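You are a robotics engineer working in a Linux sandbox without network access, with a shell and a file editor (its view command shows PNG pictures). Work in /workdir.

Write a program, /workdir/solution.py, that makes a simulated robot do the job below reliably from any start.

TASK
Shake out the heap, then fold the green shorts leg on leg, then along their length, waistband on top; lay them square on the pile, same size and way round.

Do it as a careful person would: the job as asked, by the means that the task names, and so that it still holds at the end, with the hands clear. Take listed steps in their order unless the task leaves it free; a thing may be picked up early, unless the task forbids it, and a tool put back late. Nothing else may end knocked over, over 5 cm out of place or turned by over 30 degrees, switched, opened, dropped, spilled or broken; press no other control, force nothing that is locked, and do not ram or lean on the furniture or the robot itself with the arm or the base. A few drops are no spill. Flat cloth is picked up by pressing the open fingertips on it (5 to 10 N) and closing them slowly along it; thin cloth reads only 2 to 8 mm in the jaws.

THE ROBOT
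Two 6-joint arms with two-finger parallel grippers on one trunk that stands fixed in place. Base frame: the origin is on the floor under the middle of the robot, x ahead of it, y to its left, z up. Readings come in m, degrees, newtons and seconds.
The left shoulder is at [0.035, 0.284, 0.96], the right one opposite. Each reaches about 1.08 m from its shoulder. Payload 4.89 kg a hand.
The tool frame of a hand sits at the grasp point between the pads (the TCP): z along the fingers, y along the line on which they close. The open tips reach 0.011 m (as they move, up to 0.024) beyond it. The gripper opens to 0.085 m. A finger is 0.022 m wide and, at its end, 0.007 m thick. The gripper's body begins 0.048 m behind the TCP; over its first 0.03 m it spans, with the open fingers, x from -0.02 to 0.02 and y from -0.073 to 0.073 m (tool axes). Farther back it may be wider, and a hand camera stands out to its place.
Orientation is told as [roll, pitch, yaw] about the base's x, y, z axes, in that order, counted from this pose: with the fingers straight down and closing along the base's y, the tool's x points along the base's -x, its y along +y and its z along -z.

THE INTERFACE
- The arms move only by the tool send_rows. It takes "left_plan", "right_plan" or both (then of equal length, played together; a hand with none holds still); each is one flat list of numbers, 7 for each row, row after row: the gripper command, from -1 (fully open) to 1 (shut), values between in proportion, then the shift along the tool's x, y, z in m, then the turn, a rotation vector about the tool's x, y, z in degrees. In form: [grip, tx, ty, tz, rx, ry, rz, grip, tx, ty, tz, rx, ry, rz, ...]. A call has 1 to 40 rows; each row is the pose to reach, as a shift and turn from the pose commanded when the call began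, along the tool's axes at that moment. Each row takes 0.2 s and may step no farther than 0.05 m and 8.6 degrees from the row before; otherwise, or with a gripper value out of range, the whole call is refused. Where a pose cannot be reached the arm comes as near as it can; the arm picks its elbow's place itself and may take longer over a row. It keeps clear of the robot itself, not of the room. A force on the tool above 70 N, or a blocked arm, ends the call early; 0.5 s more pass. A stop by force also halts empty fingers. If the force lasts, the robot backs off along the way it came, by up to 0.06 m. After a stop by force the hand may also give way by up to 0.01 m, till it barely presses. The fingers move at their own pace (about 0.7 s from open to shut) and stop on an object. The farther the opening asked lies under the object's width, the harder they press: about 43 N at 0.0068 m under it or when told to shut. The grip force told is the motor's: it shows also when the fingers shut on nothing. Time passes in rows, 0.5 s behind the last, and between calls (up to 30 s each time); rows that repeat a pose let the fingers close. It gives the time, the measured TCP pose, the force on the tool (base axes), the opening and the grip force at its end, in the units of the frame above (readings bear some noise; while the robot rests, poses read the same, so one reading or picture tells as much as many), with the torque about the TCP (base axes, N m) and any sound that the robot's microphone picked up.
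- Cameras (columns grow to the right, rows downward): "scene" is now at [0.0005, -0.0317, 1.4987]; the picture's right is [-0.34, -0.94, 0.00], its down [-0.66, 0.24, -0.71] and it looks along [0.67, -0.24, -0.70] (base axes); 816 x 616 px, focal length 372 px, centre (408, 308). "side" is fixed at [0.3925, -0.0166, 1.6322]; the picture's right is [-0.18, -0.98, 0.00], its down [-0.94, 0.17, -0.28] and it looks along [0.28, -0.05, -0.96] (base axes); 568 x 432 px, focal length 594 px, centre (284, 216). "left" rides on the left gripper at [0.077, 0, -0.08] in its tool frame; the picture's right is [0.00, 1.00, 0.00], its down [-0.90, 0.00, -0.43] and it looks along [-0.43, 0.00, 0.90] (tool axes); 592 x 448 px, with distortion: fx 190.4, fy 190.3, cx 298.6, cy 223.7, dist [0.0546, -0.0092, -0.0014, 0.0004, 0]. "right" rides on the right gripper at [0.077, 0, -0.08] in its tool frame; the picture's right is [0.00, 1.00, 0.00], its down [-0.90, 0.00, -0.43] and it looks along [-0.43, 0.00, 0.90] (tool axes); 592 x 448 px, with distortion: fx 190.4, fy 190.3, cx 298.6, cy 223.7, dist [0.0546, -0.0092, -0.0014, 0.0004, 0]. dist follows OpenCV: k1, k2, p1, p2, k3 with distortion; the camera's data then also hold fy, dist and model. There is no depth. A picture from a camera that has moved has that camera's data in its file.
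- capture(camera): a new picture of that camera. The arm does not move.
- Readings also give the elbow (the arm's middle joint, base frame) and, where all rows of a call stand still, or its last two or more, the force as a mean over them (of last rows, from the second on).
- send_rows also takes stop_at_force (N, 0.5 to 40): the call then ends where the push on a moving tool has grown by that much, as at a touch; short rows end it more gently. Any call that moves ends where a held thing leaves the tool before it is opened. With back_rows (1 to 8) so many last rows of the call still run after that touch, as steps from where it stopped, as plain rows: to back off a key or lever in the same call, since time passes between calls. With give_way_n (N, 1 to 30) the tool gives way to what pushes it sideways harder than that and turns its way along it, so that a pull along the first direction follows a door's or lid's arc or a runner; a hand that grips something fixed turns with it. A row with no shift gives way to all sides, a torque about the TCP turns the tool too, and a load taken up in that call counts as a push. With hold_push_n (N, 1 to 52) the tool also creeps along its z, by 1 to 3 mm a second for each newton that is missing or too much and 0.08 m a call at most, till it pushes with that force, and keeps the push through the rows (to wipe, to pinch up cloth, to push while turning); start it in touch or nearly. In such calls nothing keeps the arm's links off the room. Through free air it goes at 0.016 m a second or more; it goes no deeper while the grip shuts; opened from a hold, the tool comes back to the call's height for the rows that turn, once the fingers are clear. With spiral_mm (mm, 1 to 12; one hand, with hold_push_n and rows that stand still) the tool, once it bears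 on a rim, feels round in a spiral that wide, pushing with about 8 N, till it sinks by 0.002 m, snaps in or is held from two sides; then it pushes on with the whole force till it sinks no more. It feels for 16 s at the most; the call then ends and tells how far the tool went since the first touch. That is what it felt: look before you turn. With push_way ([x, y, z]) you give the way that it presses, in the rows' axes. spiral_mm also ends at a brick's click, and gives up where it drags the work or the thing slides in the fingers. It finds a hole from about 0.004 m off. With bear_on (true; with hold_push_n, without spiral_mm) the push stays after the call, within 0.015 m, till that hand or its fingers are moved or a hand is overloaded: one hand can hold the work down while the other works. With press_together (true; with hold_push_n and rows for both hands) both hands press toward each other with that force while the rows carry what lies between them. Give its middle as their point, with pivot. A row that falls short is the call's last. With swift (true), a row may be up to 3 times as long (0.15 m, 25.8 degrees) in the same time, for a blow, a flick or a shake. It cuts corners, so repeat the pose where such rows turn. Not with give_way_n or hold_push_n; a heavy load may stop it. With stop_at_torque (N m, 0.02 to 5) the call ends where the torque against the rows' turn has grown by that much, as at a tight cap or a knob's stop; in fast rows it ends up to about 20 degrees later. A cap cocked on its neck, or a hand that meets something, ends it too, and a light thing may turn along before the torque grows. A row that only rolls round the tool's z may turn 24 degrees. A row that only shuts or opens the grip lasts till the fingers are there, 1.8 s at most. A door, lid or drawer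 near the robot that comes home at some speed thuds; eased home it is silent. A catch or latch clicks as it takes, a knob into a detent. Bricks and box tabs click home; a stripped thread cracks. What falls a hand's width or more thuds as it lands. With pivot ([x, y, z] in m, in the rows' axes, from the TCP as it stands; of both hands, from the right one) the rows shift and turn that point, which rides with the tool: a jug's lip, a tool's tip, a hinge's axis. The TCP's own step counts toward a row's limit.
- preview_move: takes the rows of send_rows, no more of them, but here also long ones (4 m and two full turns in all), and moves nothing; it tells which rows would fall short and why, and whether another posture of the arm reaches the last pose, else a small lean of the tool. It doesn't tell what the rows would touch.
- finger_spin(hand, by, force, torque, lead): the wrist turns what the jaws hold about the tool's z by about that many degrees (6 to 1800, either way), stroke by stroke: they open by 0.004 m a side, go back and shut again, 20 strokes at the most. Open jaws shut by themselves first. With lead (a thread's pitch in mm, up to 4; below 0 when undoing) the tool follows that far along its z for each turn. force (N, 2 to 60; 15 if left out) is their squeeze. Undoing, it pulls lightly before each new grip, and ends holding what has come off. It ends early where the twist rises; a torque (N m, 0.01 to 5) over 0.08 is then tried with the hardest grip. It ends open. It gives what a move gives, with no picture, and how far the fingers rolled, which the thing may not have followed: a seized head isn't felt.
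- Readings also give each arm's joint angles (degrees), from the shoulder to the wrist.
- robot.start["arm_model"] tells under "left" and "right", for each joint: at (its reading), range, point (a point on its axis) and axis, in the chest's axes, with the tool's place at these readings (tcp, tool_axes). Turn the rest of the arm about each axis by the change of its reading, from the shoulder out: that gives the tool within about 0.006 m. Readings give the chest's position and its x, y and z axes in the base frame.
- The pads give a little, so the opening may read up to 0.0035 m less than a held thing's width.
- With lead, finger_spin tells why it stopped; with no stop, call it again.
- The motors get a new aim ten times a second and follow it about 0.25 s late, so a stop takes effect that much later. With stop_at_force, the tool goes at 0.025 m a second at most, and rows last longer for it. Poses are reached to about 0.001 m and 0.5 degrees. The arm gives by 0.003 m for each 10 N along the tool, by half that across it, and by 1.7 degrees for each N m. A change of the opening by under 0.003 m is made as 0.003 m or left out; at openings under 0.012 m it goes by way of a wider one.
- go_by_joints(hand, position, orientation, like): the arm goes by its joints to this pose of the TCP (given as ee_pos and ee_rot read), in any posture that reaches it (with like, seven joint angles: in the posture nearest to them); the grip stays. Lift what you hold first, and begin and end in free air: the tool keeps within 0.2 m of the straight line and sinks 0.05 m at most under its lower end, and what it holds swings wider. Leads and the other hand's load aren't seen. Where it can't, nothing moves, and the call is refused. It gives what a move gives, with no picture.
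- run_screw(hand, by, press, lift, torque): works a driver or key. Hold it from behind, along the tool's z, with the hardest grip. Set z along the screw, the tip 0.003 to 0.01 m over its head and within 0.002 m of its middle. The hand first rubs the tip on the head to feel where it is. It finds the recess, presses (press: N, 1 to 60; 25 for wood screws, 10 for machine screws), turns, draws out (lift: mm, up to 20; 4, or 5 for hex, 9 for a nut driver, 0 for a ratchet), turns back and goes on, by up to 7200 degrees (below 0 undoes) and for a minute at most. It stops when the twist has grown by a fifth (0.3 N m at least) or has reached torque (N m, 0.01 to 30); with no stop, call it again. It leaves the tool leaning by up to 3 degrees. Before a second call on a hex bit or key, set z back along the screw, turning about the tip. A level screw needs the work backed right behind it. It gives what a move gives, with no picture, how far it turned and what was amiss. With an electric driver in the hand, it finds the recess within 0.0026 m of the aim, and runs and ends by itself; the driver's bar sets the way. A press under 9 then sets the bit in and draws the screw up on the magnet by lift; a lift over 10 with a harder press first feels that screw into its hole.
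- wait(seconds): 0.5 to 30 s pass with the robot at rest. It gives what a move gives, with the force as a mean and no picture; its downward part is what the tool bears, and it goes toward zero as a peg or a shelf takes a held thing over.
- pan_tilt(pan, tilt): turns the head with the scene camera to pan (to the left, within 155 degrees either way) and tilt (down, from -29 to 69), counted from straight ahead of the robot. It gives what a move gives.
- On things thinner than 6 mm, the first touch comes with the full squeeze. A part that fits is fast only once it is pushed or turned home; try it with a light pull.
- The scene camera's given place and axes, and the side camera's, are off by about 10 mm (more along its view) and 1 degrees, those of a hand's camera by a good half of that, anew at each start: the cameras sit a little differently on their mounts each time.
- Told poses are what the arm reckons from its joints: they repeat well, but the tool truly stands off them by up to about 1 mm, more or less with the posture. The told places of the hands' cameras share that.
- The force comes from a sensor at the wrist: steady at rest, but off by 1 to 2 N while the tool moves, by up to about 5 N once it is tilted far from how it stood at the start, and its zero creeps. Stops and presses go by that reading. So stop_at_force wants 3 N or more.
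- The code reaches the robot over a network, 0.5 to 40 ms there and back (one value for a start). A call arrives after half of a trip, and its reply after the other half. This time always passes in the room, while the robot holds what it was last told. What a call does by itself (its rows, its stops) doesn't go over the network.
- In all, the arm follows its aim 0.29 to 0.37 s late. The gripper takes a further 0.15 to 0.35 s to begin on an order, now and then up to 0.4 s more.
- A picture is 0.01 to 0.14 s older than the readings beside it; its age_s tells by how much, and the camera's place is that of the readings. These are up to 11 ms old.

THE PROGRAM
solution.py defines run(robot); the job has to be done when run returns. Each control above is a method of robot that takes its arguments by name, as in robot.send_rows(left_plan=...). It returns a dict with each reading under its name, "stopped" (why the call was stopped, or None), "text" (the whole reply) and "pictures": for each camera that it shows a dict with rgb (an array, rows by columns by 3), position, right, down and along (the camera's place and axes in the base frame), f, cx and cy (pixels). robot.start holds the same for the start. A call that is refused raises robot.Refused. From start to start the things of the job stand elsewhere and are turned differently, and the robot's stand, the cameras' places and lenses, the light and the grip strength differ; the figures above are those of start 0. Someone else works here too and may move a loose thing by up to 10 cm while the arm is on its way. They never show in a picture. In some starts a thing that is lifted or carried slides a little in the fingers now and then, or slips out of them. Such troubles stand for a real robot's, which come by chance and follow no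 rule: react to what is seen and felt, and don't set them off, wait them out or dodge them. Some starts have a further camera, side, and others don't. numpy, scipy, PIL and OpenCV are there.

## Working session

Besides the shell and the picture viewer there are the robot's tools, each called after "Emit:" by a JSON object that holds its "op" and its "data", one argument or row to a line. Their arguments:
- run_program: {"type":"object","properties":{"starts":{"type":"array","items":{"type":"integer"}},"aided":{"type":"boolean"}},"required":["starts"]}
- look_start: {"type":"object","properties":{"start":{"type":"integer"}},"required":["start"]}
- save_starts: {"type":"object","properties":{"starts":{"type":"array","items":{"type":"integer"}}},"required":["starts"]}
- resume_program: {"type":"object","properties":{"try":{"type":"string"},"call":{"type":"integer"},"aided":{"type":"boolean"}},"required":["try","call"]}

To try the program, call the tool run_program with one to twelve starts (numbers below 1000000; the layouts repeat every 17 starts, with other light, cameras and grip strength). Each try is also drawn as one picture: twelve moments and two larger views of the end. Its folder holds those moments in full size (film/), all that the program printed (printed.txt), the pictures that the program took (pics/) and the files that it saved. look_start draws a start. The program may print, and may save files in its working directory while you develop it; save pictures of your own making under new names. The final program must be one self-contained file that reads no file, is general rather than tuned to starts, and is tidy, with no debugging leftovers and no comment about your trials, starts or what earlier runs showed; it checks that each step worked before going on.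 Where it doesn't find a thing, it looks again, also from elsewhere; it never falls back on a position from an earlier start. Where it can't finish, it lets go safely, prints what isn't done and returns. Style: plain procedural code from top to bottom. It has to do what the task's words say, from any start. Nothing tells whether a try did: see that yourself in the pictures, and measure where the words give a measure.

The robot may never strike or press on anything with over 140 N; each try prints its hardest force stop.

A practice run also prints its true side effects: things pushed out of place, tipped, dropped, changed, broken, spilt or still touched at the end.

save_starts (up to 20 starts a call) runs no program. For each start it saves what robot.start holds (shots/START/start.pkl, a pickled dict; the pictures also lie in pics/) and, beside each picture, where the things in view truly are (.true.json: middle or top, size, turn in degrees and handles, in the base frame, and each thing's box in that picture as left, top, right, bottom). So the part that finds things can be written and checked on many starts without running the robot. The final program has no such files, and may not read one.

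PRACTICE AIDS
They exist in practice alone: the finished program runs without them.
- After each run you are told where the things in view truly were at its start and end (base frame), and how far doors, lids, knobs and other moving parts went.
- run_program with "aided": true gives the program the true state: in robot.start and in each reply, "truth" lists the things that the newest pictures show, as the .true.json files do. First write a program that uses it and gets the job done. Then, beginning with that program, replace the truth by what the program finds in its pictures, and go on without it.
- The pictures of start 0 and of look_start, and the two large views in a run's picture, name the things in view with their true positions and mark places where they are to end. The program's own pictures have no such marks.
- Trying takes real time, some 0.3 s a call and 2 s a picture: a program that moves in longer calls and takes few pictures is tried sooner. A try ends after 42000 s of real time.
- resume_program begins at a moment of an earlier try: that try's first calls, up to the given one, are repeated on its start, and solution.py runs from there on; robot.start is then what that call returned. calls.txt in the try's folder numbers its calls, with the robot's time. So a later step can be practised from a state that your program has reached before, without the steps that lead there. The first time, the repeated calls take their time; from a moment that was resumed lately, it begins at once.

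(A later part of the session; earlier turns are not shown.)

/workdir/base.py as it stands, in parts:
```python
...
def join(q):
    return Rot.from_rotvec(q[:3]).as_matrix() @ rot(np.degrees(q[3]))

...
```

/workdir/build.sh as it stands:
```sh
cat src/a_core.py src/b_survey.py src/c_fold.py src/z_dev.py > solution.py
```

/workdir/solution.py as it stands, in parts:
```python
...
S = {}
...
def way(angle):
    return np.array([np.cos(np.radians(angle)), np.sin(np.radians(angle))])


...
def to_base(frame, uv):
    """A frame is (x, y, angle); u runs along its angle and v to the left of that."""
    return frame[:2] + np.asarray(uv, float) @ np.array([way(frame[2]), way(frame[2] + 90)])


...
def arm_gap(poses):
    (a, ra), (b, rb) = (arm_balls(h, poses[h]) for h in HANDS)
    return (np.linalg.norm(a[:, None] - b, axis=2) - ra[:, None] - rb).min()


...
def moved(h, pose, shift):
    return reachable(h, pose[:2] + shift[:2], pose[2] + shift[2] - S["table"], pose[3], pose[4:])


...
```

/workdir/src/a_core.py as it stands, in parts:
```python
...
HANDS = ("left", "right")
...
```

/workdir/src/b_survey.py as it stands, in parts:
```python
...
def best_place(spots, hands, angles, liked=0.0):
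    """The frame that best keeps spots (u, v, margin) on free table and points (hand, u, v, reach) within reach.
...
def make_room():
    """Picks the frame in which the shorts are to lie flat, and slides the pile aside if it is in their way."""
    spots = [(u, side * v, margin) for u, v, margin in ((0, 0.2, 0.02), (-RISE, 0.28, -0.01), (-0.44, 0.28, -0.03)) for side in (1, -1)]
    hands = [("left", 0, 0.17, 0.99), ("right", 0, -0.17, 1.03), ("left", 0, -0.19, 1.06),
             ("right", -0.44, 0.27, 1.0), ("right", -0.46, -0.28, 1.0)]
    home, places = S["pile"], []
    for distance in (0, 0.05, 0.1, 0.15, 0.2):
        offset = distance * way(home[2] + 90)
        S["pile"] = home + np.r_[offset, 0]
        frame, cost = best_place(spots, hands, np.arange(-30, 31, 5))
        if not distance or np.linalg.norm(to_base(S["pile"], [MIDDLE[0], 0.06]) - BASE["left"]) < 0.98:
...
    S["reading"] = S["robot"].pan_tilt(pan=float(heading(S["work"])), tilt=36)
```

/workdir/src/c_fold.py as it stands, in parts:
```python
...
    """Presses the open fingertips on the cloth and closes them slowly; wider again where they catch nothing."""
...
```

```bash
            places.append((cost + (distance > 0) + 4 * distance, frame, offset))
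    log("places %s" % [(round(c, 1), f.round(2).tolist()) for c, f, _ in places])  #dev
    _, S["flat"], S["aside"] = min(places, key=lambda place: place[0])
    S["pile"], S["work"] = home, to_base(S["flat"], [-0.2, 0])
    S["reading"] = S["robot"].pan_tilt(pan=float(heading(S["work"])), tilt=36)
'''
open('src/b_survey.py','w').write(s)
E
cat > src/c_fold.py <<'E'


# ---------------------------------------------------------------- handling cloth

def pinch_pose(h, xy, closing, yaw_near, opening, lean=(0, 0), height=0.002):
    """Both open fingertips on the cloth at xy, to close along the given angle."""
    yaw = wrap(closing - 90, yaw_near, 180)
    pose = on_tips(h, xy, height, yaw, opening, lean, way(yaw), 40)
    if np.linalg.norm(tips(pose, opening)[:2] - xy) > 0.012:
        raise Trouble("the cloth is out of the %s hand's reach" % h)
    return pose


def pinch(poses, opening, force=7):
    """Presses the open fingertips on the cloth and closes them slowly; wider again where they catch nothing."""
    go(with_other({h: moved(h, pose, [0, 0, 0.1]) for h, pose in poses.items()}), opening={h: opening for h in poses})
    empty = list(poses)
    for gap in (opening, opening + 0.012, min(opening + 0.024, OPEN)):
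        go({h: poses[h] + [0, 0, 0.015, 0, 0, 0] for h in empty}, {h: poses[h] for h in empty}, opening={h: gap for h in empty})
        log("at")  #dev
        play({h: [(pose_of(h), row) for row in (gap, gap, gap, gap / 2, 0)] for h in empty}, hold_push_n=force)
        log("pinched")  #dev
        empty = [h for h in poses if width(h) < 0.0008]
        if not empty:
            S["holding"] |= set(poses)
            return
        go(shifted(empty, [0, 0, 0.02]), opening={h: gap for h in empty})
    release({h: [0, 0, 0.02] for h in poses})
    raise Trouble("the fingers catch no cloth")


def release(back, opening=0.035):
    """Opens and draws the hands out of the cloth, by hand along the given shift, then upward."""
    set_jaws(list(back), opening)
    out = {h: moved(h, pose_of(h), shift) for h, shift in back.items()}
    go(out, {h: moved(h, pose, [0, 0, 0.13]) for h, pose in out.items()})
    log("released")  #dev


def shake(hands, depth, times):
    low, high = shifted(hands, [0, 0, -depth]), shifted(hands, [0, 0, 0])
    play({h: [(pose[h], 0) for pose in (low, low, high, high) * times] for h in hands}, swift=True)
    log("shaken")  #dev


def between_hands():
    return tips(pose_of("left")) - tips(pose_of("right"))


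def stretch(longest):
    """Parts the hands till the cloth between them is just taut; returns that distance."""
    line = between_hands()

    def pull():
        return np.subtract(S["reading"]["right_force"], S["reading"]["left_force"]) @ unit(line) / 2

    slack, more = min(pull(), 2.0), longest - np.linalg.norm(line)
    if more > 0.004:
        go({h: moved(h, pose_of(h), SIDE[h] * more / 2 * unit(line)) for h in HANDS}, stop_at_force=3.5)
    log("stretched %.3f %.1f" % (np.linalg.norm(between_hands()), pull() - slack))  #dev
    return np.linalg.norm(between_hands()) - 0.0012 * max(pull() - slack, 0)


def pair(frame, u, span, height, yaws, lean=0):
    """Both hands side by side across a frame, as near to u as they reach; they point inward when they are close."""
    inward = np.clip((0.29 - span) / 0.007, 0, 22)
    for back in np.arange(0, 0.3, 0.02) * np.sign(to_base(frame, [u, 0])[0] - 0.6):
        spots = {h: to_base(frame, [u - back, SIDE[h] * span / 2]) for h in HANDS}
        poses = {h: on_tips(h, spots[h], height, frame[2] + yaws[h], 0, lean * way(frame[2]) + inward * way(frame[2] - 90 * SIDE[h]))
                 for h in HANDS}
        if all(np.linalg.norm(tips(poses[h])[:2] - spots[h]) < 0.002 for h in HANDS):
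            break
    return poses


def mirrored(yaw):
    return {h: yaw * SIDE[h] for h in HANDS}


def held_frame():
    """The frame between the two hands, with the left one on its left, and their distance."""
    line = between_hands()[:2]
    return np.r_[tips(pose_of("left"))[:2] - line / 2, heading(line) - 90], np.linalg.norm(line)


def carry(frame, u, height, yaws):
    """The stations that take the cloth in both hands up to a place, without changing their distance."""
    start, span = held_frame()
    end = np.r_[to_base(frame, [u, 0]), frame[2]]
    low = {h: tips(pose_of(h))[2] - S["table"] for h in HANDS}
    turns = {h: wrap(pose_of(h)[3] - start[2]) for h in HANDS}
    stations = []
    for share in (0.25, 0.5, 0.75, 1):
        turned = {h: turns[h] + share * (yaws[h] - turns[h]) for h in HANDS}
        poses = {h: pair(start + share * (end - start), 0, span, low[h] + share ** 0.7 * (height - low[h]), turned)[h] for h in HANDS}
        stations.append(poses)
    return stations


def let_go():
    """Puts down whatever is still held, over the free table, and clears the hands."""
    if len(S["holding"]) == 2:
        set_jaws(["right"], 0.05)
    idle = [h for h in HANDS if h not in S["holding"]]
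    set_jaws(idle, 0.05)
    go({h: reachable(h, pose_of(h)[:2] + [0, 0.05 * SIDE[h]], max(pose_of(h)[2] - S["table"], 0.2), pose_of(h)[3]) for h in idle},
       {h: parked(h) for h in idle})
    for h in list(S["holding"]):
        yaw = pose_of(h)[3]
        go({h: reachable(h, S["work"] - [0, 0.1 * SIDE[h]], max(pose_of(h)[2] - S["table"], 0.4), yaw)},
           {h: reachable(h, S["work"] + [0, 0.12 * SIDE[h]], 0.12, yaw)})
        release({h: [0, 0, 0.05]}, OPEN)
        S["shorts"] = S["work"]


# ---------------------------------------------------------------- shaking out

def shorts_in(picture, xy, half=0.55, step=0.0025):
    """The outline of the shorts in a picture, or None."""
    rings = [ring for ring in outlines(without_pile(picture), xy, S["table"] + 0.006, half, step)
             if edge_distance(ring.mean(0)) > -0.03]
    return rings[0] if rings else None


def see_shorts(distance, yaw=0.0, h=None):
    """The outline of the shorts on the table."""
    for xy in (S["shorts"], S["work"], S["work"] + [-0.15, -0.15], S["work"] + [0.1, 0.3]):
        for _ in range(2):
            ring = shorts_in(look(xy, distance, yaw, h), xy)
            if ring is None or area(ring) < 0.015:
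                break
            S["shorts"] = (ring.max(0) + ring.min(0)) / 2
            if np.linalg.norm(S["shorts"] - xy) < 0.09:
                return ring
            xy = S["shorts"]
        else:
            return ring
    raise Trouble("the shorts are not seen")


def take_tip(ring, score, h=None, ahead=None, yaw=None):
    """Pinches the tip of an outline that has the best score among those that lie free and within reach."""
    reach = np.min([np.linalg.norm(ring - BASE[hand], axis=1) for hand in ([h] if h else HANDS)], 0)
    score = score - 3 * np.maximum(0.01 - free_distance(ring), 0) - 3 * np.maximum(reach - (1.0 if h else 0.9), 0)
    index = np.argmax(score - 3 * np.maximum(0.08 - wall_distance(ring), 0))
    tip = ring[index]
    inward = unit(ring[np.arange(index - 14, index + 15) % len(ring)].mean(0) - tip)
    h = h or nearer_hand(tip)
    across = heading(inward) if ahead is None else ahead + np.clip(wrap(heading(inward) - ahead), -35, 35)
    S["tips"].append(tip)
    pinch({h: pinch_pose(h, tip + 0.028 * inward, across + 90, bearing(h, tip) if yaw is None else yaw, 0.05, height=0.003)}, 0.05)
    return h


def hanging_length(h):
    """About how far the cloth hangs down from a hand, as the head sees it."""
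    picture = without_pile(take("scene"))
    hand = pose_of(h)[:3]
    ahead = unit(hand[:2] - picture["position"][:2])
    side, drop = np.meshgrid(np.arange(-0.2, 0.2, 0.005), np.arange(0, 0.8, 0.005))
    plane = np.concatenate([hand[:2] + side[..., None] * [-ahead[1], ahead[0]], hand[2] - drop[..., None]], -1)
    pixels = project(picture, plane).astype(np.float32)
    mask = (cv2.remap(picture["green"], pixels[..., 0], pixels[..., 1], cv2.INTER_LINEAR) > 0.5).astype(np.uint8)
    count, labels = cv2.connectedComponents(cv2.morphologyEx(mask, cv2.MORPH_CLOSE, np.ones((7, 3), np.uint8)))
    sizes = np.bincount(labels[drop < 0.4], minlength=count + 1)[1:]
    if sizes.max() < 60:
        raise Trouble("no cloth is seen hanging from the %s hand" % h)
    return float(np.clip(drop[labels == 1 + np.argmax(sizes)].max(), 0.3, 0.68))


def take_lowest_point(h, twist):
    """Shakes the shorts from one hand, trails their lowest point on the table and takes it with the other."""
    other, away = OTHER[h], 90 * SIDE[h]
    frame = best_place([(-0.1, 0, 0.03), (0.03, 0.1, 0.03), (0.03, -0.1, 0.03), (0.3, 0, 0)],
                       [(other, -0.05, 0, 0.9), (h, -0.03, 0, 0.88), (h, 0.35, 0, 0.9)], away + np.arange(-30, 31, 15), away)[0]
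    yaw, top = twist * SIDE[h], to_base(frame, [-0.03, 0])
    go({h: reachable(h, (pose_of(h)[:2] + top) / 2, 0.35, (pose_of(h)[3] + yaw) / 2), other: parked(other)},
       {h: reachable(h, top, 0.78, yaw)}, opening={other: OPEN})
    shake([h], 0.1, 2)
    length = hanging_length(h)
    log("hang %.3f" % length)  #dev
    yaw_other, u = (frame[2], 0.04) if twist < 0 else (frame[2] + 180 * SIDE[other], -0.1)
    go({h: reachable(h, top, length, yaw)},
       {h: reachable(h, to_base(frame, [0.34, 0]), max(length - 0.25, 0.1), yaw, -20 * way(frame[2])),
        other: reachable(other, to_base(frame, [u, 0]), 0.27, yaw_other)})
    for _ in range(3):
        ring = shorts_in(take(other), to_base(frame, [0.1, 0]), 0.35)
        height = pose_of(h)[2] - S["table"]
        if ring is not None and (height < 0.13 or to_frame(frame, ring)[:, 0].min() < to_frame(frame, pose_of(h)[:2])[0] - 0.2):
            return take_tip(ring, -to_frame(frame, ring)[:, 0], other, frame[2], yaw_other)
        go({h: moved(h, pose_of(h), np.r_[0.07 * way(frame[2]), -min(0.12, height - 0.08)])})
    raise Trouble("the trailing end is not seen")


def spread(yaws):
    """Shakes the shorts between the hands and lays them down, their lowest part far away; returns where that lies."""
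    frame = S["flat"]
    go(*carry(frame, -0.25, 0.58, yaws))
    span = stretch(S["span"])
    shake(HANDS, 0.08, 1)
    take("scene")  #dev
    go(pair(frame, -0.02, span, 0.44, yaws, 20), pair(frame, -0.34, span, 0.2, yaws, 15), pair(frame, -0.45, span - 0.02, 0.1, yaws, 15))
    log("spread")  #dev
    ring = shorts_in(take("scene"), S["work"])
    if ring is None:
        return np.array([-0.1, 0])
    uv = to_frame(frame, ring)
    excess = np.clip(uv[:, 0].max() + 0.01, 0, 0.15)
    if excess > 0.02:
        go(pair(frame, -0.45, span - 0.02, 0.12 + 1.2 * excess, yaws, 15))
    return uv[uv[:, 0] > uv[:, 0].max() - 0.1].mean(0) - [excess, 0]


def find_waist(picture, ring):
    """The waistband's edge from its left corner to its right one, or None.

    It is straight, has its seam as a thin dark line beside it and the body of the shorts behind it.
    """
    ahead, behind = np.roll(ring, -6, 0) - ring, ring - np.roll(ring, 6, 0)
    bend = wrap(heading(ahead.T) - heading(behind.T))
    inward = way(heading((ahead + behind).T) + 90).T
    depths = BAND + np.arange(-0.018, 0.0221, 0.002)
    light = sample(picture, "light", ring[:, None] + inward[:, None] * depths[:, None], S["table"] + 0.005)
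    light = sum(np.roll(light, k, 0) for k in range(-2, 3)) / 5
    dip = (np.minimum(light[:, :-6], light[:, 6:]) - light[:, 3:-3]).max(1)
    seam = np.clip((dip - 0.005) / 0.012, 0, 1)
    corners = np.nonzero((bend > 35) & (bend >= np.max([np.roll(bend, k) for k in range(-5, 6)], 0)))[0]
    best, waist = 0.75, None
    for first in corners:
        for last in corners:
            index = np.arange(first, last + 1 + len(ring) * (last < first))[::-1] % len(ring)
            edge = ring[index]
            chord, frame = np.linalg.norm(edge[0] - edge[-1]), waist_frame(edge)
            if not 0.31 < chord < 0.42 or len(index) > chord / 0.004 * 1.2 or abs(wrap(frame[2] - S["flat"][2])) > 60:
                continue
            crook = np.abs(to_frame(frame, edge)[:, 0]).max()
            body = to_base(frame, np.stack(np.meshgrid(-np.arange(0.03, 0.12, 0.01), np.linspace(-0.45, 0.45, 20) * chord), -1))
            filled = sample(picture, "green", body, S["table"] + 0.005).mean()
            score = seam[index[6:-6]].mean() - 2 * abs(chord - 0.375) - 25 * max(crook - 0.042, 0) - 3 * (1 - filled)
            log("edge %.2f seam %.2f chord %.3f crook %.3f filled %.2f" % (score, seam[index[6:-6]].mean(), chord, crook, filled))  #dev
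            if score > best:
                best, waist = score, edge
    dev_waist(waist, best)  #dev
    return waist


def waist_frame(edge):
    """The frame between the corners of the waistband; u runs away from the legs."""
    return np.r_[(edge[0] + edge[-1]) / 2, heading(edge[0] - edge[-1]) - 90]


def corner(ring, angle):
    """The index of the point of an outline that lies farthest along an angle."""
    return np.argmax(ring @ way(angle))


def open_up():
    """Shakes out the heap and changes the hold from corner to corner until the waistband lies open; returns its frame.

    Held by both hems, the shorts lay their waistband down. Held otherwise, they lay down a hem, which is taken next.
    """
    ring = see_shorts(0.6)
    log("see heap")  #dev
    tried = sum(np.linalg.norm(ring - tip, axis=1) < 0.04 for tip in S["tips"])
    h = take_tip(ring, np.linalg.norm(ring - ring.mean(0), axis=1) - 0.2 * tried)
    h = take_lowest_point(h, -50)
    set_jaws([OTHER[h]], OPEN)
    twist = 70 if "t" in S["variant"] else -55  #dev
    take_lowest_point(h, twist)
    frame, yaws, h = S["flat"], mirrored(twist), None
    for _ in range(S["spreads"]):
        low = spread(yaws)
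        h = OTHER[h] if h else "left" if low[1] > 0 else "right"
        release({h: np.r_[0.03 * way(frame[2] + 90 * SIDE[h]), 0.04]}, OPEN)
        xy = to_base(frame, [low[0] - 0.03, low[1] / 2])
        picture = look(xy, 0.36, frame[2], h)
        ring = shorts_in(picture, xy, 0.4, 0.002)
        log("see spread")  #dev
        if ring is None:
            raise Trouble("the spread shorts are not seen")
        edge = find_waist(picture, ring)
        if edge is not None:
            release({OTHER[h]: [0, 0, 0.04]}, OPEN)
            return waist_frame(edge)
        take_tip(ring, to_frame(frame, ring)[:, 0], h, frame[2] + 180, frame[2])
        yaws = {h: 0, OTHER[h]: np.clip(yaws[OTHER[h]] - 180 * SIDE[OTHER[h]], -135, 135)}
        if "t" not in S["variant"]: yaws = mirrored(-30)  #dev
    raise Trouble("the waistband does not show")


def waist_corners(ring, angle):
    return {h: ring[corner(ring, angle + 45 * SIDE[h])] for h in HANDS}


def lay_flat(corners):
    """Takes the waistband by both corners, shakes the shorts and lays them out, the legs toward the robot."""
    frame, yaws = S["flat"], mirrored(-45)
    angle = heading(corners["left"] - corners["right"]) - 90
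    inward = {h: angle - 130 * SIDE[h] for h in HANDS}
    pinch({h: pinch_pose(h, corners[h] + 0.03 * way(inward[h]), inward[h], angle + yaws[h], 0.044) for h in HANDS}, 0.044)
    yaws = mirrored(-40)
    go(*carry(frame, -0.4, 0.6, yaws))
    span = stretch(2 * WAIST - 0.04)
    shake(HANDS, 0.12, 2)
    take("scene")  #dev
    go(*[pair(frame, u, span, height, yaws, lean) for u, height, lean in
         ((-0.52, 0.46, 0), (-0.26, 0.23, -10), (-0.07, 0.06, -10), (-0.025, 0.02, 0), (-0.025, 0.004, 0))])
    release({h: [0, 0, 0.03] for h in HANDS}, 0.055)


def crossings(points, axis, value):
    """Where an outline crosses the line on which one coordinate has this value: the other one, sorted."""
    side = points[:, axis] > value
    found = np.sort(points[side != np.roll(side, 1), 1 - axis])
    if not len(found):
        raise Trouble("the shorts do not lie as expected")
    return found


def shake_out():
    """Leaves the shorts spread flat, and returns their outline."""
    frame = open_up()
    xy = to_base(frame, [-0.05, 0])
    ring = shorts_in(look(xy, 0.42, frame[2], "left"), xy, 0.4, 0.002)
    if ring is None:
        raise Trouble("the waistband is not seen")
    for least in (0.2, 0.195, 0.185):
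        corners = waist_corners(ring, frame[2])
        dev_corners(corners)  #dev
        if not 0.29 < np.linalg.norm(corners["left"] - corners["right"]) < 0.43:
            break
        lay_flat(corners)
        frame = S["flat"]
        S["shorts"] = to_base(frame, [-LENGTH / 2, 0])
        ring = see_shorts(0.5, frame[2], "left")
        log("see flat %.3f" % area(ring))  #dev
        if area(ring) > least:
            return ring
    raise Trouble("the shorts do not lie flat")


# ---------------------------------------------------------------- folding

def fold_leg_on_leg(ring):
    """Turns the left half over onto the right one, by its corners at the waistband and at the hem."""
    angle, opening = S["flat"][2], 0.042
    waist = waist_corners(ring, angle)
    dev_corners(waist)  #dev
    hem = corner(ring, angle + 135)
    while edge_distance(ring[hem]) < 0.005 and np.linalg.norm(ring[hem] - waist["left"]) > 0.36:
        hem -= 1
    length = np.linalg.norm(ring[hem] - waist["left"])
    slant = 0 if "v" in S["variant"] else 40  #dev
    starts = {"left": waist["left"], "right": ring[hem]}
    ends = {"left": waist["right"], "right": waist["right"] + length * unit(ring[corner(ring, angle - 135)] - waist["right"])}
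    inward = {"left": -90 - slant, "right": -90 + slant}
    for h in HANDS:
        inset = -0.02 * SIDE[h] * way(angle) * (slant == 0)  #dev
        bite = 0.028 if slant else 0.022  #dev
        starts[h] = starts[h] + inset + bite * way(angle + inward[h])
        ends[h] = ends[h] + inset + (bite + 0.016) * way(angle - inward[h])
    pinch({h: pinch_pose(h, starts[h], angle + inward[h], angle + inward[h] + 90, opening) for h in HANDS}, opening)
    out = {h: way(angle - inward[h] + 180) for h in HANDS}
    stations = []
    for share, rise in ((0.1, 0.3), (0.3, 0.65), (0.5, 0.85), (0.7, 0.65), (0.9, 0.25), (1, 0.08), (1, 0)):
        lean = share * (-30 if "r" in S["variant"] else 20)  #dev
        stations.append({h: on_tips(h, starts[h] + share * (ends[h] - starts[h]), 0.01 + rise * np.linalg.norm(ends[h] - starts[h]) / 2,
                                    angle + (inward[h] + 90) * (1 - 2 * share), 0.026 * share, lean * out[h], most=50) for h in HANDS})
    go(*stations, step=0.04)
    take("scene"), take("left"), take("right"), log("folded")  #dev
    if "n" in S["variant"]: release({h: np.r_[0.01 * out[h], 0.03] for h in HANDS}, 0.05)  #dev
    else:  #dev
        release({h: np.r_[0.055 * out[h], 0] for h in HANDS}, 0.026)


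def see_half():
    """The frame of the once folded shorts, at the waistband's end of their fold, and their outline in it."""
    frame = S["flat"]
    S["shorts"] = to_base(frame, [-LENGTH / 2, -0.13])
    ring = see_shorts(0.45, frame[2], "left")
    take("scene")  #dev
    uv = to_frame(frame, ring)
    top = uv[:, 0].max()
    far, near = (crossings(uv, 0, top - u)[-1] for u in (0.07, 0.25))
    frame = np.r_[to_base(frame, [top - 0.07, far]), frame[2] + heading([0.18, far - near])]
    uv = to_frame(frame, ring)
    frame[:2] = to_base(frame, [np.mean([crossings(uv, 1, v)[-1] for v in (-0.04, -0.09, -0.14)]), 0])
    uv = to_frame(frame, ring)
    widths = np.array([np.ptp(crossings(uv, 0, u)) for u in (-0.04, -RISE, -0.38)])
    log("see half %s %s %.3f" % (frame.round(3), widths.round(3), area(ring)))  #dev
    if np.abs(widths - [WAIST + 0.01, HIP, HIP]).max() > 0.06:
        raise Trouble("the legs do not lie on each other")
    return frame, uv


def laying(pile, span):
    """The stations that lay the shorts on the pile from their second fold, the waistband far away."""
    frame = np.r_[to_base(pile, [0, -0.035 - span / 2]), pile[2]]
    return [pair(frame, u, span, PILE_HEIGHT + height, mirrored(-90), lean) for u, height, lean in
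            ((0.275, 0.29, 0), (0.28, 0.245, 10), (0.16, 0.14, 20), (0.06, 0.05, 30), (0.025, 0.012, 30))]


def stacking_offset():
    """The least offset of the pile from its own place at which both hands reach over all of it without meeting."""
    for distance in np.arange(0, 0.32, 0.02):
        for angle in (-90, -100, -110, -80):
            offset = distance * way(S["pile"][2] + angle)
            pile = S["pile"] + np.r_[offset - S["offset"], 0]
            if np.linalg.norm(to_base(pile, [0.28, -0.255]) - BASE["right"]) > 1.02:
                continue
            if distance > 0 and edge_distance(to_base(pile, MIDDLE + BOARD * [[-1, -1], [-1, 1]])).min() < -0.06:
                continue
            stations = laying(pile, 0.22)
            if all(arm_gap(poses) > 0.02 for poses in stations) and all(pose[4:] @ way(pile[2]) > 5 for pose in stations[-1].values()):
                return offset
    raise Trouble("the pile is out of reach")


def fold_onto_pile(frame, uv):
    """Lifts the shorts across their crotch, so that waist and legs hang together, and lays them on the pile."""
    sides = crossings(uv, 0, 0.02 - RISE)[[0, -1]] + [0.028, -0.03]
    span, yaws = np.ptp(sides), mirrored(-90)
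    line = np.r_[to_base(frame, [-RISE, sides.mean()]), frame[2]]
    opening, force = (0.07, 10) if "g" in S["variant"] else (0.05, 8)  #dev
    poses = pair(line, 0, span, 0.02, yaws)
    pinch({h: pinch_pose(h, tips(poses[h])[:2], line[2], poses[h][3], opening, poses[h][4:], 0.004) for h in HANDS}, opening, force)
    go(pair(line, 0, span, 0.34, yaws), step=0.035)
    span = stretch(span + 0.012)
    take("scene"), take("left"), log("pack up")  #dev
    stations = laying(S["pile"], span)
    go(stations[0], step=0.035)
    take("scene"), log("over pile")  #dev
    go(*stations[1:], step=0.03)
    take("scene"), log("on pile")  #dev
    release({h: np.r_[-0.04 * way(S["pile"][2]), 0.025] for h in HANDS}, 0.045)


def see_stack():
    """How far the shorts stick out over the pile."""
    middle = to_base(S["pile"], MIDDLE)
    rings = outlines(look(middle, 0.45, S["pile"][2], "left"), middle, S["table"] + PILE_HEIGHT + 0.005)
    uv = to_frame(S["pile"], rings[0])
    take("scene"), log("see stacked %s %s" % (uv.min(0).round(3), uv.max(0).round(3)))  #dev


# ---------------------------------------------------------------- the job

def fold_and_stack():
    slide_pile(S["aside"], 0.03)
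    fold_leg_on_leg(shake_out())
    offset = stacking_offset()
    if np.linalg.norm(offset - S["offset"]) < 0.015:
        look_at_pile()
    slide_pile(offset, 0.015)
    fold_onto_pile(*see_half())
    see_stack()
    if np.linalg.norm(S["offset"]) > 0.02:
        push_pile(-S["offset"])
        see_stack()
    log("end")  #dev


def run(robot):
    S.update({"robot": robot, "reading": robot.start, "holding": set(), "wood": {}, "tips": [], "table": 0.0,
              "opening": {h: OPEN for h in HANDS}, "camera shift": np.zeros(2), "offset": np.zeros(2)})
    dev_begin()  #dev
    try:
        survey()
        make_room()
        for _ in range(S["rounds"]):
            try:
                fold_and_stack()
                return
            except Trouble as trouble:
                log("trouble %s" % trouble)  #dev
                if S["reading"]["time"] > 110: raise  #dev
                let_go()
        raise Trouble("too many tries")
    except Trouble as trouble:
        print("Not done:", trouble)
E
python - <<'E'
s=open('/workdir/src/z_dev.py').read()
s=s.replace('''VARIANTS = {0: "mpt", 1: "ost", 2: "ept", 3: "ms", 4: "op", 5: "es", 7: "mst", 10: "opt", 12: "est", 13: "mp", 14: "os", 16: "ep"}''',
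'''VARIANTS = {0: "t", 1: "ng", 2: "tv", 3: "trg", 4: "tn", 5: "vg", 7: "tg", 10: "tvr", 12: "r", 13: "tvn", 14: "tng", 16: "g"}''')
s=s.replace('''open("log.txt", "w"), 3, "ost"''','''open("log.txt", "w"), 3, "t"
    S["span"], S["spreads"] = 0.57, 4''').replace('VARIANTS.get(k, "ost")','VARIANTS.get(k, "t")')
s=s.replace('"angle", "shorts", "work")','"flat", "shorts", "work", "offset", "camera shift")')
s=s.replace('#dev-end','''

def dev_corners(corners):
    t = truth()
    if t:
        W = np.array(t["own_corners"])[2:, :2]
        log("corners %s" % [(c - W[np.argmin(np.linalg.norm(W - c, axis=1))]).round(3).tolist() for c in corners.values()])
#dev-end''')
open('/workdir/src/z_dev.py','w').write(s)

s=open('/workdir/mock2.py').read()
a=s.index("COL={")
s=s[:a].replace("s.r[h+'_gripper_width']=max((1-row[0])/2*0.085,0.004)","s.r[h+'_gripper_width']=max((1-row[0])/2*0.085,0.004)\n            s.lean[s.stage,h]=max(s.lean[s.stage,h],np.hypot(*ps[4:]))").replace("s.shape=None;","s.lean=collections.defaultdict(float);s.shape=None;")
s=s.replace("FLAT=np.array([[0,.195],[0,-.195],[.275,-.27],[.475,-.265],[.475,-.018],[.29,0],[.475,.018],[.475,.265],[.275,.27]])","FLAT=np.array([[0,.195],[0,-.195],[.275,-.277],[.46,-.29],[.475,-.02],[.27,0],[.475,.02],[.46,.29],[.275,.277]])*[-1,1]")
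s+='''COL={'spread':(200,200,200),'lay_flat':(0,160,0),'fold_leg_on_leg':(255,0,0)};IMS=[]
HALF=FLAT[[1,2,3,4,5]];HALF=np.vstack([HALF,[0,0]])
def trial(i,variant,seed=0,verbose=False):
    importlib.reload(so);global S;S=so.S
    m=Mock(i);rng=np.random.default_rng(seed+100*i);last={'n':0};times=collections.Counter();shapes=[];piles=[];gaps=collections.defaultdict(lambda:1)
    def log(t):
        if verbose or t.startswith(('trouble','gaps','short')): print('   ',m.stage,t[:300])
        if t.startswith('pushed'):
            m.pile=m.pile+np.r_[np.array(t[8:-1].split(),float),0];piles.append(m.pile.copy())
    so.log=log;so.keep=lambda *a:None;so.dev_begin=lambda:S.update(rounds=1,variant=variant,span=.57,spreads=4);so.dev_waist=lambda e,r:e;so.dev_corners=lambda c:0
    so.hanging_length=lambda h:0.6
    ft=so.find_things
    def find_things(*a):
        m.pile,heap=ft(*a);m.shape=heap+HEAP;return m.pile.copy(),heap
    so.find_things=find_things
    bp=so.best_place
    def best_place(*a):
        f,c=bp(*a)
        if m.stage=='take_lowest_point': m.shape=to_base(f,[[-.03,0],[.1,-.07],[.25,-.05],[.25,.05],[.1,.07]]);m.seam=None
        return f,c
    so.best_place=best_place
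    rt=so.route
    def route(*a):
        rows=rt(*a)
        if rows: gaps[m.stage]=min(gaps[m.stage],*[so.arm_gap(r) for r in rows])
        return rows
    so.route=route
    def wrap(name,after,before=None):
        fn=getattr(so,name)
        def w(*a):
            if before: before()
            old=m.stage;m.stage=name;t=m.r['time'];r=fn(*a);m.stage=old;times[name]+=round(m.r['time']-t)
            after(r)
            if name in COL: shapes.append((COL[name],m.shape))
            return r
        setattr(so,name,w)
    def spread():
        last['n']+=1;f=S['flat']
        if last['n']<3:
            side=rng.choice([-1,1]);m.shape=to_base(f,[[-.02,side*.1],[-.2,side*.24],[-.4,side*.2],[-.4,-side*.2],[-.25,-side*.15]]);m.seam=None;return
        f=np.r_[to_base(f,[rng.uniform(-.08,-.01),rng.uniform(-.03,.03)]),f[2]+rng.uniform(-12,12)]
        m.shape=to_base(f,[[0,.19],[0,-.19],[-.25,-.23],[-.33,0],[-.25,.23]]);m.seam=to_base(f,[[-.034,.2],[-.034,-.2]])
    def flat(_): f=S['flat'];m.shape=to_base(f,FLAT);m.seam=to_base(f,[[-.034,.2],[-.034,-.2]])
    def half(_): m.shape=to_base(S['flat'],HALF);m.seam=None
    def gone(_): m.shape=None
    def none(r): pass
    for n,a in (('survey',none),('open_up',none),('take_lowest_point',none),('lay_flat',flat),('fold_leg_on_leg',half),('slide_pile',none),('fold_onto_pile',gone)): wrap(n,a)
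    wrap('spread',none,spread)
    m.stage='look'
    so.run(m)
    print(i,variant,'t',round(m.r['time']),'calls',m.calls,list(times.values()),'flat',S['flat'].round(2),'aside %.2f'%np.linalg.norm(S['aside']),'offset',S['offset'].round(2),'gaps',{k[:8]:round(float(g),2) for k,g in gaps.items() if g<.05})
    for k,b in m.bad.items():
        if b[0]<-.015: print('      ',k,b)
    im=np.full((270,340,3),255,np.uint8);px=lambda q:np.c_[(1.1-q[:,1])*200,(1.35-q[:,0])*200].astype(np.int32)
    for n,o in S['edges']: cv2.polylines(im,[px(np.array([n*o+2*n[::-1]*[1,-1],n*o-2*n[::-1]*[1,-1]]))],False,(0,0,255))
    cv2.fillPoly(im,[px(to_base(S['pile'],so.PACK))],(0,100,0))
    for p in piles[:-1]: cv2.polylines(im,[px(to_base(p,so.MIDDLE+so.BOARD*[[1,1],[1,-1],[-1,-1],[-1,1]]))],True,(0,200,255))
    for c,q in shapes: cv2.polylines(im,[px(q)],True,c)
    for h in so.HANDS: cv2.circle(im,tuple(px(so.BASE[h][None])[0].tolist()),200,(150,200,200))
    cv2.putText(im,str(i),(5,15),0,.5,(0,0,0));IMS.append(im)
if __name__=='__main__':
    for i in map(int,sys.argv[1].split(',')):
        for vv in sys.argv[2].split(','): trial(i,vv,int(sys.argv[3]) if len(sys.argv)>3 else 0,len(sys.argv)>4)
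    from mont import mont
    mont(IMS,5,1,'tmp/a.png')
'''
open('/workdir/mock3.py','w').write(s)
E
sh build.sh; time python mock3.py 0 t 0 v
```

```text
    survey stop force
    survey touched 0.7410
    survey pile [0.48  0.746 1.72 ] 0.0015
    survey pile [0.485 0.744 1.777] 0.0020
    survey camera shift [ 0.0019 -0.0021]
    survey survey level 0.75 pile [0.482 0.744 1.777] edges [(1, 1.15), (-179, -0.39), (-89, 0.29)] work [ 0.70937253 -0.08045856]
    look places [(np.float64(0.2), [0.92, 0.1, 5.0]), (np.float64(1.3), [0.93, 0.1, 0.0]), (np.float64(1.4), [0.93, 0.13, 0.0]), (np.float64(1.6), [0.93, 0.14, 0.0]), (np.float64(1.8), [0.93, 0.14, 0.0])]
    open_up see heap
    open_up at
    open_up pinched
    take_lowest_point shaken
    take_lowest_point hang 0.600
    take_lowest_point at
    take_lowest_point pinched
    take_lowest_point shaken
    take_lowest_point hang 0.600
    take_lowest_point at
    take_lowest_point pinched
    spread stretched 0.570 0.0
    spread shaken
    spread spread
    open_up released
    open_up see spread
    open_up edge -0.56 seam 0.00 chord 0.354 crook 0.009 filled 0.83
    open_up at
    open_up pinched
    spread stretched 0.570 0.0
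    spread shaken
    spread spread
    open_up released
    open_up see spread
    open_up edge -0.60 seam 0.00 chord 0.342 crook 0.006 filled 0.82
    open_up at
    open_up pinched
    spread stretched 0.570 0.0
    spread shaken
    spread spread
    open_up released
    open_up see spread
    open_up edge 0.99 seam 1.00 chord 0.378 crook 0.003 filled 1.00
    open_up released
    lay_flat at
    lay_flat pinched
    lay_flat stretched 0.350 0.0
    lay_flat shaken
    lay_flat released
    look see flat 0.234
    fold_leg_on_leg gaps [ 0.33  0.3   0.27  0.25  0.22  0.2   0.18  0.17  0.16  0.15  0.14  0.11
  0.08  0.05  0.02 -0.01] {'left': array([  0.88422619,   0.27259912,   0.8653612 , -35.        ,
         0.        ,   0.        ]), 'right': array([ 0.45807007,  0.32853551,  0.8653612 , 45.        ,  0.        ,
      
    fold_leg_on_leg gaps [ 0.38  0.4   0.43  0.46  0.49  0.52  0.55  0.58  0.54  0.5   0.46  0.43
  0.39  0.36  0.33  0.29  0.26  0.22  0.17  0.13  0.09  0.05  0.02 -0.01] {'left': array([  0.88422619,   0.27259912,   0.8653612 , -35.        ,
         0.        ,   0.        ]), 'right': array([ 0.45807007,  0.3285355
    fold_leg_on_leg gaps [ 0.32  0.28  0.25  0.21  0.17  0.14  0.11  0.09  0.08  0.08  0.09  0.1
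  0.09  0.08  0.09  0.1   0.09  0.08  0.06  0.04  0.03  0.02  0.   -0.01] {'left': array([  0.88422619,   0.27259912,   0.8653612 , -35.        ,
         0.        ,   0.        ]), 'right': array([ 0.45807007,  0.32853551
    fold_leg_on_leg trouble the arms would meet
Not done: the arms would meet
0 t t 136 calls 64 [16, 0, 29, 33, 97, 18] flat [0.92 0.1  5.  ] aside 0.00 offset [0. 0.] gaps {}
real	0m5.240s
user	0m5.066s
sys	0m0.390s
```

```bash
cd /workdir; cat > tmp/g3.py <<'E'
import sys;sys.path.insert(0,'/workdir')
import numpy as np, solution as so
from solution import *
S['table']=.74
for f in ([.92,.1,5],[.92,.1,-10],[.92,.1,20],[.98,.13,0],[.98,.13,-10],[.86,-.15,0],[.88,.0,0],[.88,.28,0]):
  f=np.array(f,float);print(f)
  for slant in (40,0):
    out=[]
    for ll in (0,20):
      row=[]
      for rl in (0,15,30,40,-20,-35):
        try:
          L=pinch_pose('left',to_base(f,[-.02,.17]),f[2]-90-slant,f[2]-slant,.042,ll*way(f[2]-slant))
          R=pinch_pose('right',to_base(f,[-.44,.27]),f[2]-90+slant,f[2]+slant,.042,rl*way(f[2]+slant))
          g=[arm_gap({'left':moved('left',L,[0,0,z]),'right':moved('right',R,[0,0,z])}) for z in (0,.06)]
          row.append('%3.0f/%3.0f(%2.0f,%2.0f)'%(g[0]*100,g[1]*100,np.hypot(*L[4:]),np.hypot(*R[4:])))
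        except Trouble: row.append('   --   ')
      out.append(' '.join(row))
    print('  slant',slant,*out,sep='\n      ')
E
python tmp/g3.py
```

```text
[0.92 0.1  5.  ]
  slant
      40
        3/  1( 0, 0)   8/  6( 0,15)  14/ 12( 0,30)  19/ 16( 0,40)   1/ -1( 0,10)   1/ -1( 0,12)
        4/  2(20, 0)  10/  8(20,15)  17/ 14(20,30)  20/ 19(20,40)   1/ -0(20,10)   1/ -1(20,12)
  slant
      0
        3/  1( 0, 0)   7/  4( 0,15)  11/  8( 0,30)  14/ 12( 0,40)   1/ -0( 0,20)   1/ -0( 0,20)
        2/ -0(20, 0)   6/  4(20,15)  12/  9(20,30)  15/ 13(20,40)  -3/ -3(20,20)  -3/ -3(20,20)
[  0.92   0.1  -10.  ]
  slant
      40
        1/ -3( 0,25)   1/ -3( 0,25)   3/ -1( 0,30)   5/  3( 0,40)   1/ -3( 0,25)   1/ -3( 0,25)
        5/  2(20,25)   5/  2(20,25)   7/  4(20,30)   9/  8(20,40)   5/  2(20,25)   5/  2(20,25)
  slant
      0
         --       --       --       --       --       --   
         --       --       --       --       --       --   
[ 0.92  0.1  20.  ]
  slant
      40
       14/ 12( 0, 0)  19/ 18( 0,15)  26/ 24( 0,30)  29/ 29( 0,40)   7/  5( 0,20)   6/  3( 0,35)
       13/ 12(20, 0)  18/ 18(20,15)  20/ 20(20,30)  21/ 21(20,40)   5/  4(20,20)   2/  1(20,35)
  slant
      0
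       14/ 12( 0, 0)  18/ 16( 0,15)  23/ 20( 0,30)  25/ 24( 0,40)   9/  7( 0,20)   5/  5( 0,35)
       10/  9(20, 0)  15/ 14(20,15)  21/ 19(20,30)  22/ 23(20,40)   3/  3(20,20)  -3/ -3(20,35)
[0.98 0.13 0.  ]
  slant
      40
       -0/ -2( 5,15)  -0/ -2( 5,15)   5/  2( 5,30)   7/  6( 5,40)  -0/ -2( 5,15)  -1/ -3( 5,12)
        3/  1(20,15)   3/  1(20,15)   9/  7(20,30)  11/ 11(20,40)   3/  1(20,15)   2/  0(20,12)
  slant
      0
        0/ -3( 5,25)   0/ -3( 5,25)   2/ -2( 5,30)   5/  2( 5,40)   0/ -3( 5,25)   0/ -3( 5,25)
        3/  0(20,25)   3/  0(20,25)   5/  2(20,30)   8/  6(20,40)   3/  0(20,25)   3/  0(20,25)
[  0.98   0.13 -10.  ]
  slant
      40
         --       --       --       --       --       --   
         --       --       --       --       --       --   
  slant
      0
         --       --       --       --       --       --   
         --       --       --       --       --       --   
[ 0.86 -0.15  0.  ]
  slant
      40
        7/  6( 0, 0)  13/ 12( 0,15)  19/ 18( 0,30)  24/ 22( 0,40)   1/ -0( 0,20)  -0/ -2( 0,35)
        9/  8(20, 0)  15/ 14(20,15)  20/ 20(20,30)  21/ 21(20,40)   2/  1(20,20)  -1/ -2(20,35)
  slant
      0
        7/  6( 0, 0)  10/  8( 0,15)  15/ 12( 0,30)  16/ 16( 0,40)   4/  3( 0,20)   3/  2( 0,35)
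        6/  5(20, 0)  11/  9(20,15)  15/ 13(20,30)  17/ 17(20,40)   1/  0(20,20)  -3/ -3(20,35)
[0.88 0.   0.  ]
  slant
      40
        4/  2( 0, 0)   9/  7( 0,15)  16/ 13( 0,30)  18/ 17( 0,40)   0/ -2( 0,20)   0/ -2( 0,27)
        5/  3(20, 0)  11/  9(20,15)  18/ 16(20,30)  20/ 20(20,40)  -1/ -3(20,20)  -2/ -3(20,27)
  slant
      0
        4/  2( 0, 0)   8/  5( 0,15)  12/  9( 0,30)  15/ 13( 0,40)   1/ -0( 0,20)   1/ -0( 0,35)
        3/  1(20, 0)   7/  5(20,15)  13/ 10(20,30)  16/ 14(20,40)  -2/ -3(20,20)  -4/ -5(20,35)
[0.88 0.28 0.  ]
  slant
      40
         --       --       --       --       --       --   
         --       --       --       --       --       --   
  slant
      0
         --       --       --       --       --       --   
         --       --       --       --       --       --   
```

```bash
cd /workdir; python - <<'E'
s=open('src/c_fold.py').read()
s=s.replace('''    pinch({h: pinch_pose(h, starts[h], angle + inward[h], angle + inward[h] + 90, opening) for h in HANDS}, opening)
''','''    yaws = {h: angle + inward[h] + 90 for h in HANDS}
    tries = [{h: pinch_pose(h, starts[h], yaws[h] - 90, yaws[h], opening, lean * way(yaws[h])) for h, lean in zip(HANDS, leans)}
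             for leans in ((0, 0), (0, 15), (0, 25), (15, 30), (20, 40))]
    poses = max(tries, key=lambda poses: min(arm_gap(poses), 0.07))
    pinch(poses, opening)
''')
s=s.replace('''        lean = share * (-30 if "r" in S["variant"] else 20)  #dev
''','''        lean = {h: share * (-30 if "r" in S["variant"] else 20) * out[h] + (1 - share) * poses[h][4:] for h in HANDS}  #dev
''').replace("0.026 * share, lean * out[h], most=50)","0.026 * share, lean[h], most=50)")
open('src/c_fold.py','w').write(s)
s=open('src/b_survey.py').read()
s=s.replace('("right", -0.44, 0.27, 1.0), ("right", -0.46, -0.28, 1.0)]','("right", -0.44, 0.27, 0.95), ("right", -0.46, -0.28, 1.0)]').replace("best_place(spots, hands, np.arange(-30, 31, 5))","best_place(spots, hands, np.arange(-30, 36, 5), 12)")
s=s.replace("[(round(c, 1), f.round(2).tolist())","[(round(float(c), 1), f.round(2).tolist())")
open('src/b_survey.py','w').write(s)
E
sh build.sh; time python mock3.py 0,1,2,3,4,5,6,7,8,9,10,11,12,13,14,15,16 t | cut -c1-330 | grep -v "^ *[-0-9. ]*\]\|^  *0\.\|^ *$"
```

```text
0 t t 197 calls 92 [16, 14, 29, 33, 97, 19, 13, 17] flat [ 0.92  0.13 10.  ] aside 0.00 offset [-0.05 -0.15] gaps {}
1 t t 208 calls 98 [15, 27, 30, 33, 97, 19, 13, 17] flat [0.94 0.17 5.  ] aside 0.10 offset [-0.04 -0.09] gaps {'fold_leg': 0.04}
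2 t t 209 calls 98 [16, 28, 29, 33, 97, 19, 13, 17] flat [0.96 0.08 0.  ] aside 0.20 offset [-0.02 -0.04] gaps {}
3 t t 210 calls 98 [15, 30, 30, 33, 96, 19, 13, 17] flat [0.94 0.11 5.  ] aside 0.20 offset [ 0.   -0.08] gaps {}
4 t t 196 calls 92 [16, 13, 30, 33, 97, 19, 13, 18] flat [ 0.83  0.13 20.  ] aside 0.00 offset [-0.01 -0.06] gaps {'fold_ont': 0.03}
5 t t 197 calls 92 [15, 14, 29, 33, 98, 19, 13, 18] flat [0.93 0.1  5.  ] aside 0.00 offset [-0.04 -0.11] gaps {'fold_leg': 0.04}
    look trouble the pile is out of reach
Not done: the pile is out of reach
6 t t 149 calls 70 [15, 0, 30, 33, 97, 19, 13] flat [ 0.94  0.05 -5.  ] aside 0.00 offset [0. 0.] gaps {}
7 t t 212 calls 99 [15, 30, 29, 33, 96, 19, 13, 17] flat [0.95 0.14 5.  ] aside 0.15 offset [-0.01 -0.18] gaps {'fold_leg': 0.04}
8 t t 198 calls 92 [16, 14, 30, 33, 97, 18, 13, 17] flat [0.91 0.   0.  ] aside 0.00 offset [-0.01 -0.14] gaps {}
9 t t 209 calls 98 [16, 29, 29, 33, 96, 19, 13, 17] flat [0.94 0.12 5.  ] aside 0.20 offset [-0.02 -0.08] gaps {}
10 t t 222 calls 99 [17, 28, 29, 43, 107, 19, 13, 17] flat [7.5e-01 2.0e-02 3.0e+01] aside 0.15 offset [ 0.02 -0.12] gaps {}
       ('spread', 'right') (-0.079, [0.58, -0.4, 0.96, 164.96, 57.24, -0.51])
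       ('open_up', 'right') (-0.04, [0.5, -0.45, 0.87, -194.96, -6.03, 13.72])
11 t t 197 calls 92 [16, 13, 30, 33, 98, 19, 13, 18] flat [ 0.85  0.17 25.  ] aside 0.00 offset [-0.01 -0.04] gaps {'fold_ont': 0.04}
    spread gaps [ 0.09  0.06  0.02 -0.02 -0.06 -0.08 -0.09 -0.07 -0.09 -0.07 -0.04 -0.06
 -0.06 -0.07 -0.07 -0.07 -0.08 -0.09 -0.1  -0.11 -0.12 -0.11 -0.09 -0.08
 -0.08 -0.09 -0.1  -0.1  -0.09 -0.08 -0.08 -0.08 -0.07 -0.06 -0.04 -0.03
 -0.02 -0.01 -0.02 -0.02 -0.02 -0.02 -0.02 -0.01 -0.01  0.    0.02  0.03
  0
    spread trouble the arms would meet
Not done: too many tries
12 t t 107 calls 50 [16, 0, 30, 22] flat [8.4e-01 3.0e-02 3.5e+01] aside 0.00 offset [0. 0.] gaps {}
13 t t 200 calls 92 [16, 14, 30, 34, 99, 19, 13, 17] flat [ 0.78  0.38 20.  ] aside 0.00 offset [ 0.01 -0.2 ] gaps {'look': 0.04, 'fold_ont': 0.01}
    look trouble the legs do not lie on each other
Not done: the legs do not lie on each other
14 t t 184 calls 85 [16, 30, 30, 34, 98, 19, 13] flat [0.98 0.11 0.  ] aside 0.10 offset [-0.05 -0.27] gaps {'fold_leg': 0.04}
15 t t 212 calls 99 [15, 31, 29, 33, 97, 18, 13, 17] flat [ 0.85  0.24 10.  ] aside 0.15 offset [ 0.03 -0.22] gaps {'fold_leg': 0.02}
16 t t 198 calls 92 [15, 15, 30, 33, 97, 19, 13, 17] flat [0.98 0.1  0.  ] aside 0.00 offset [-0.06 -0.19] gaps {'fold_leg': 0.04}
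real	1m42.677s
user	1m38.725s
sys	0m7.040s
```

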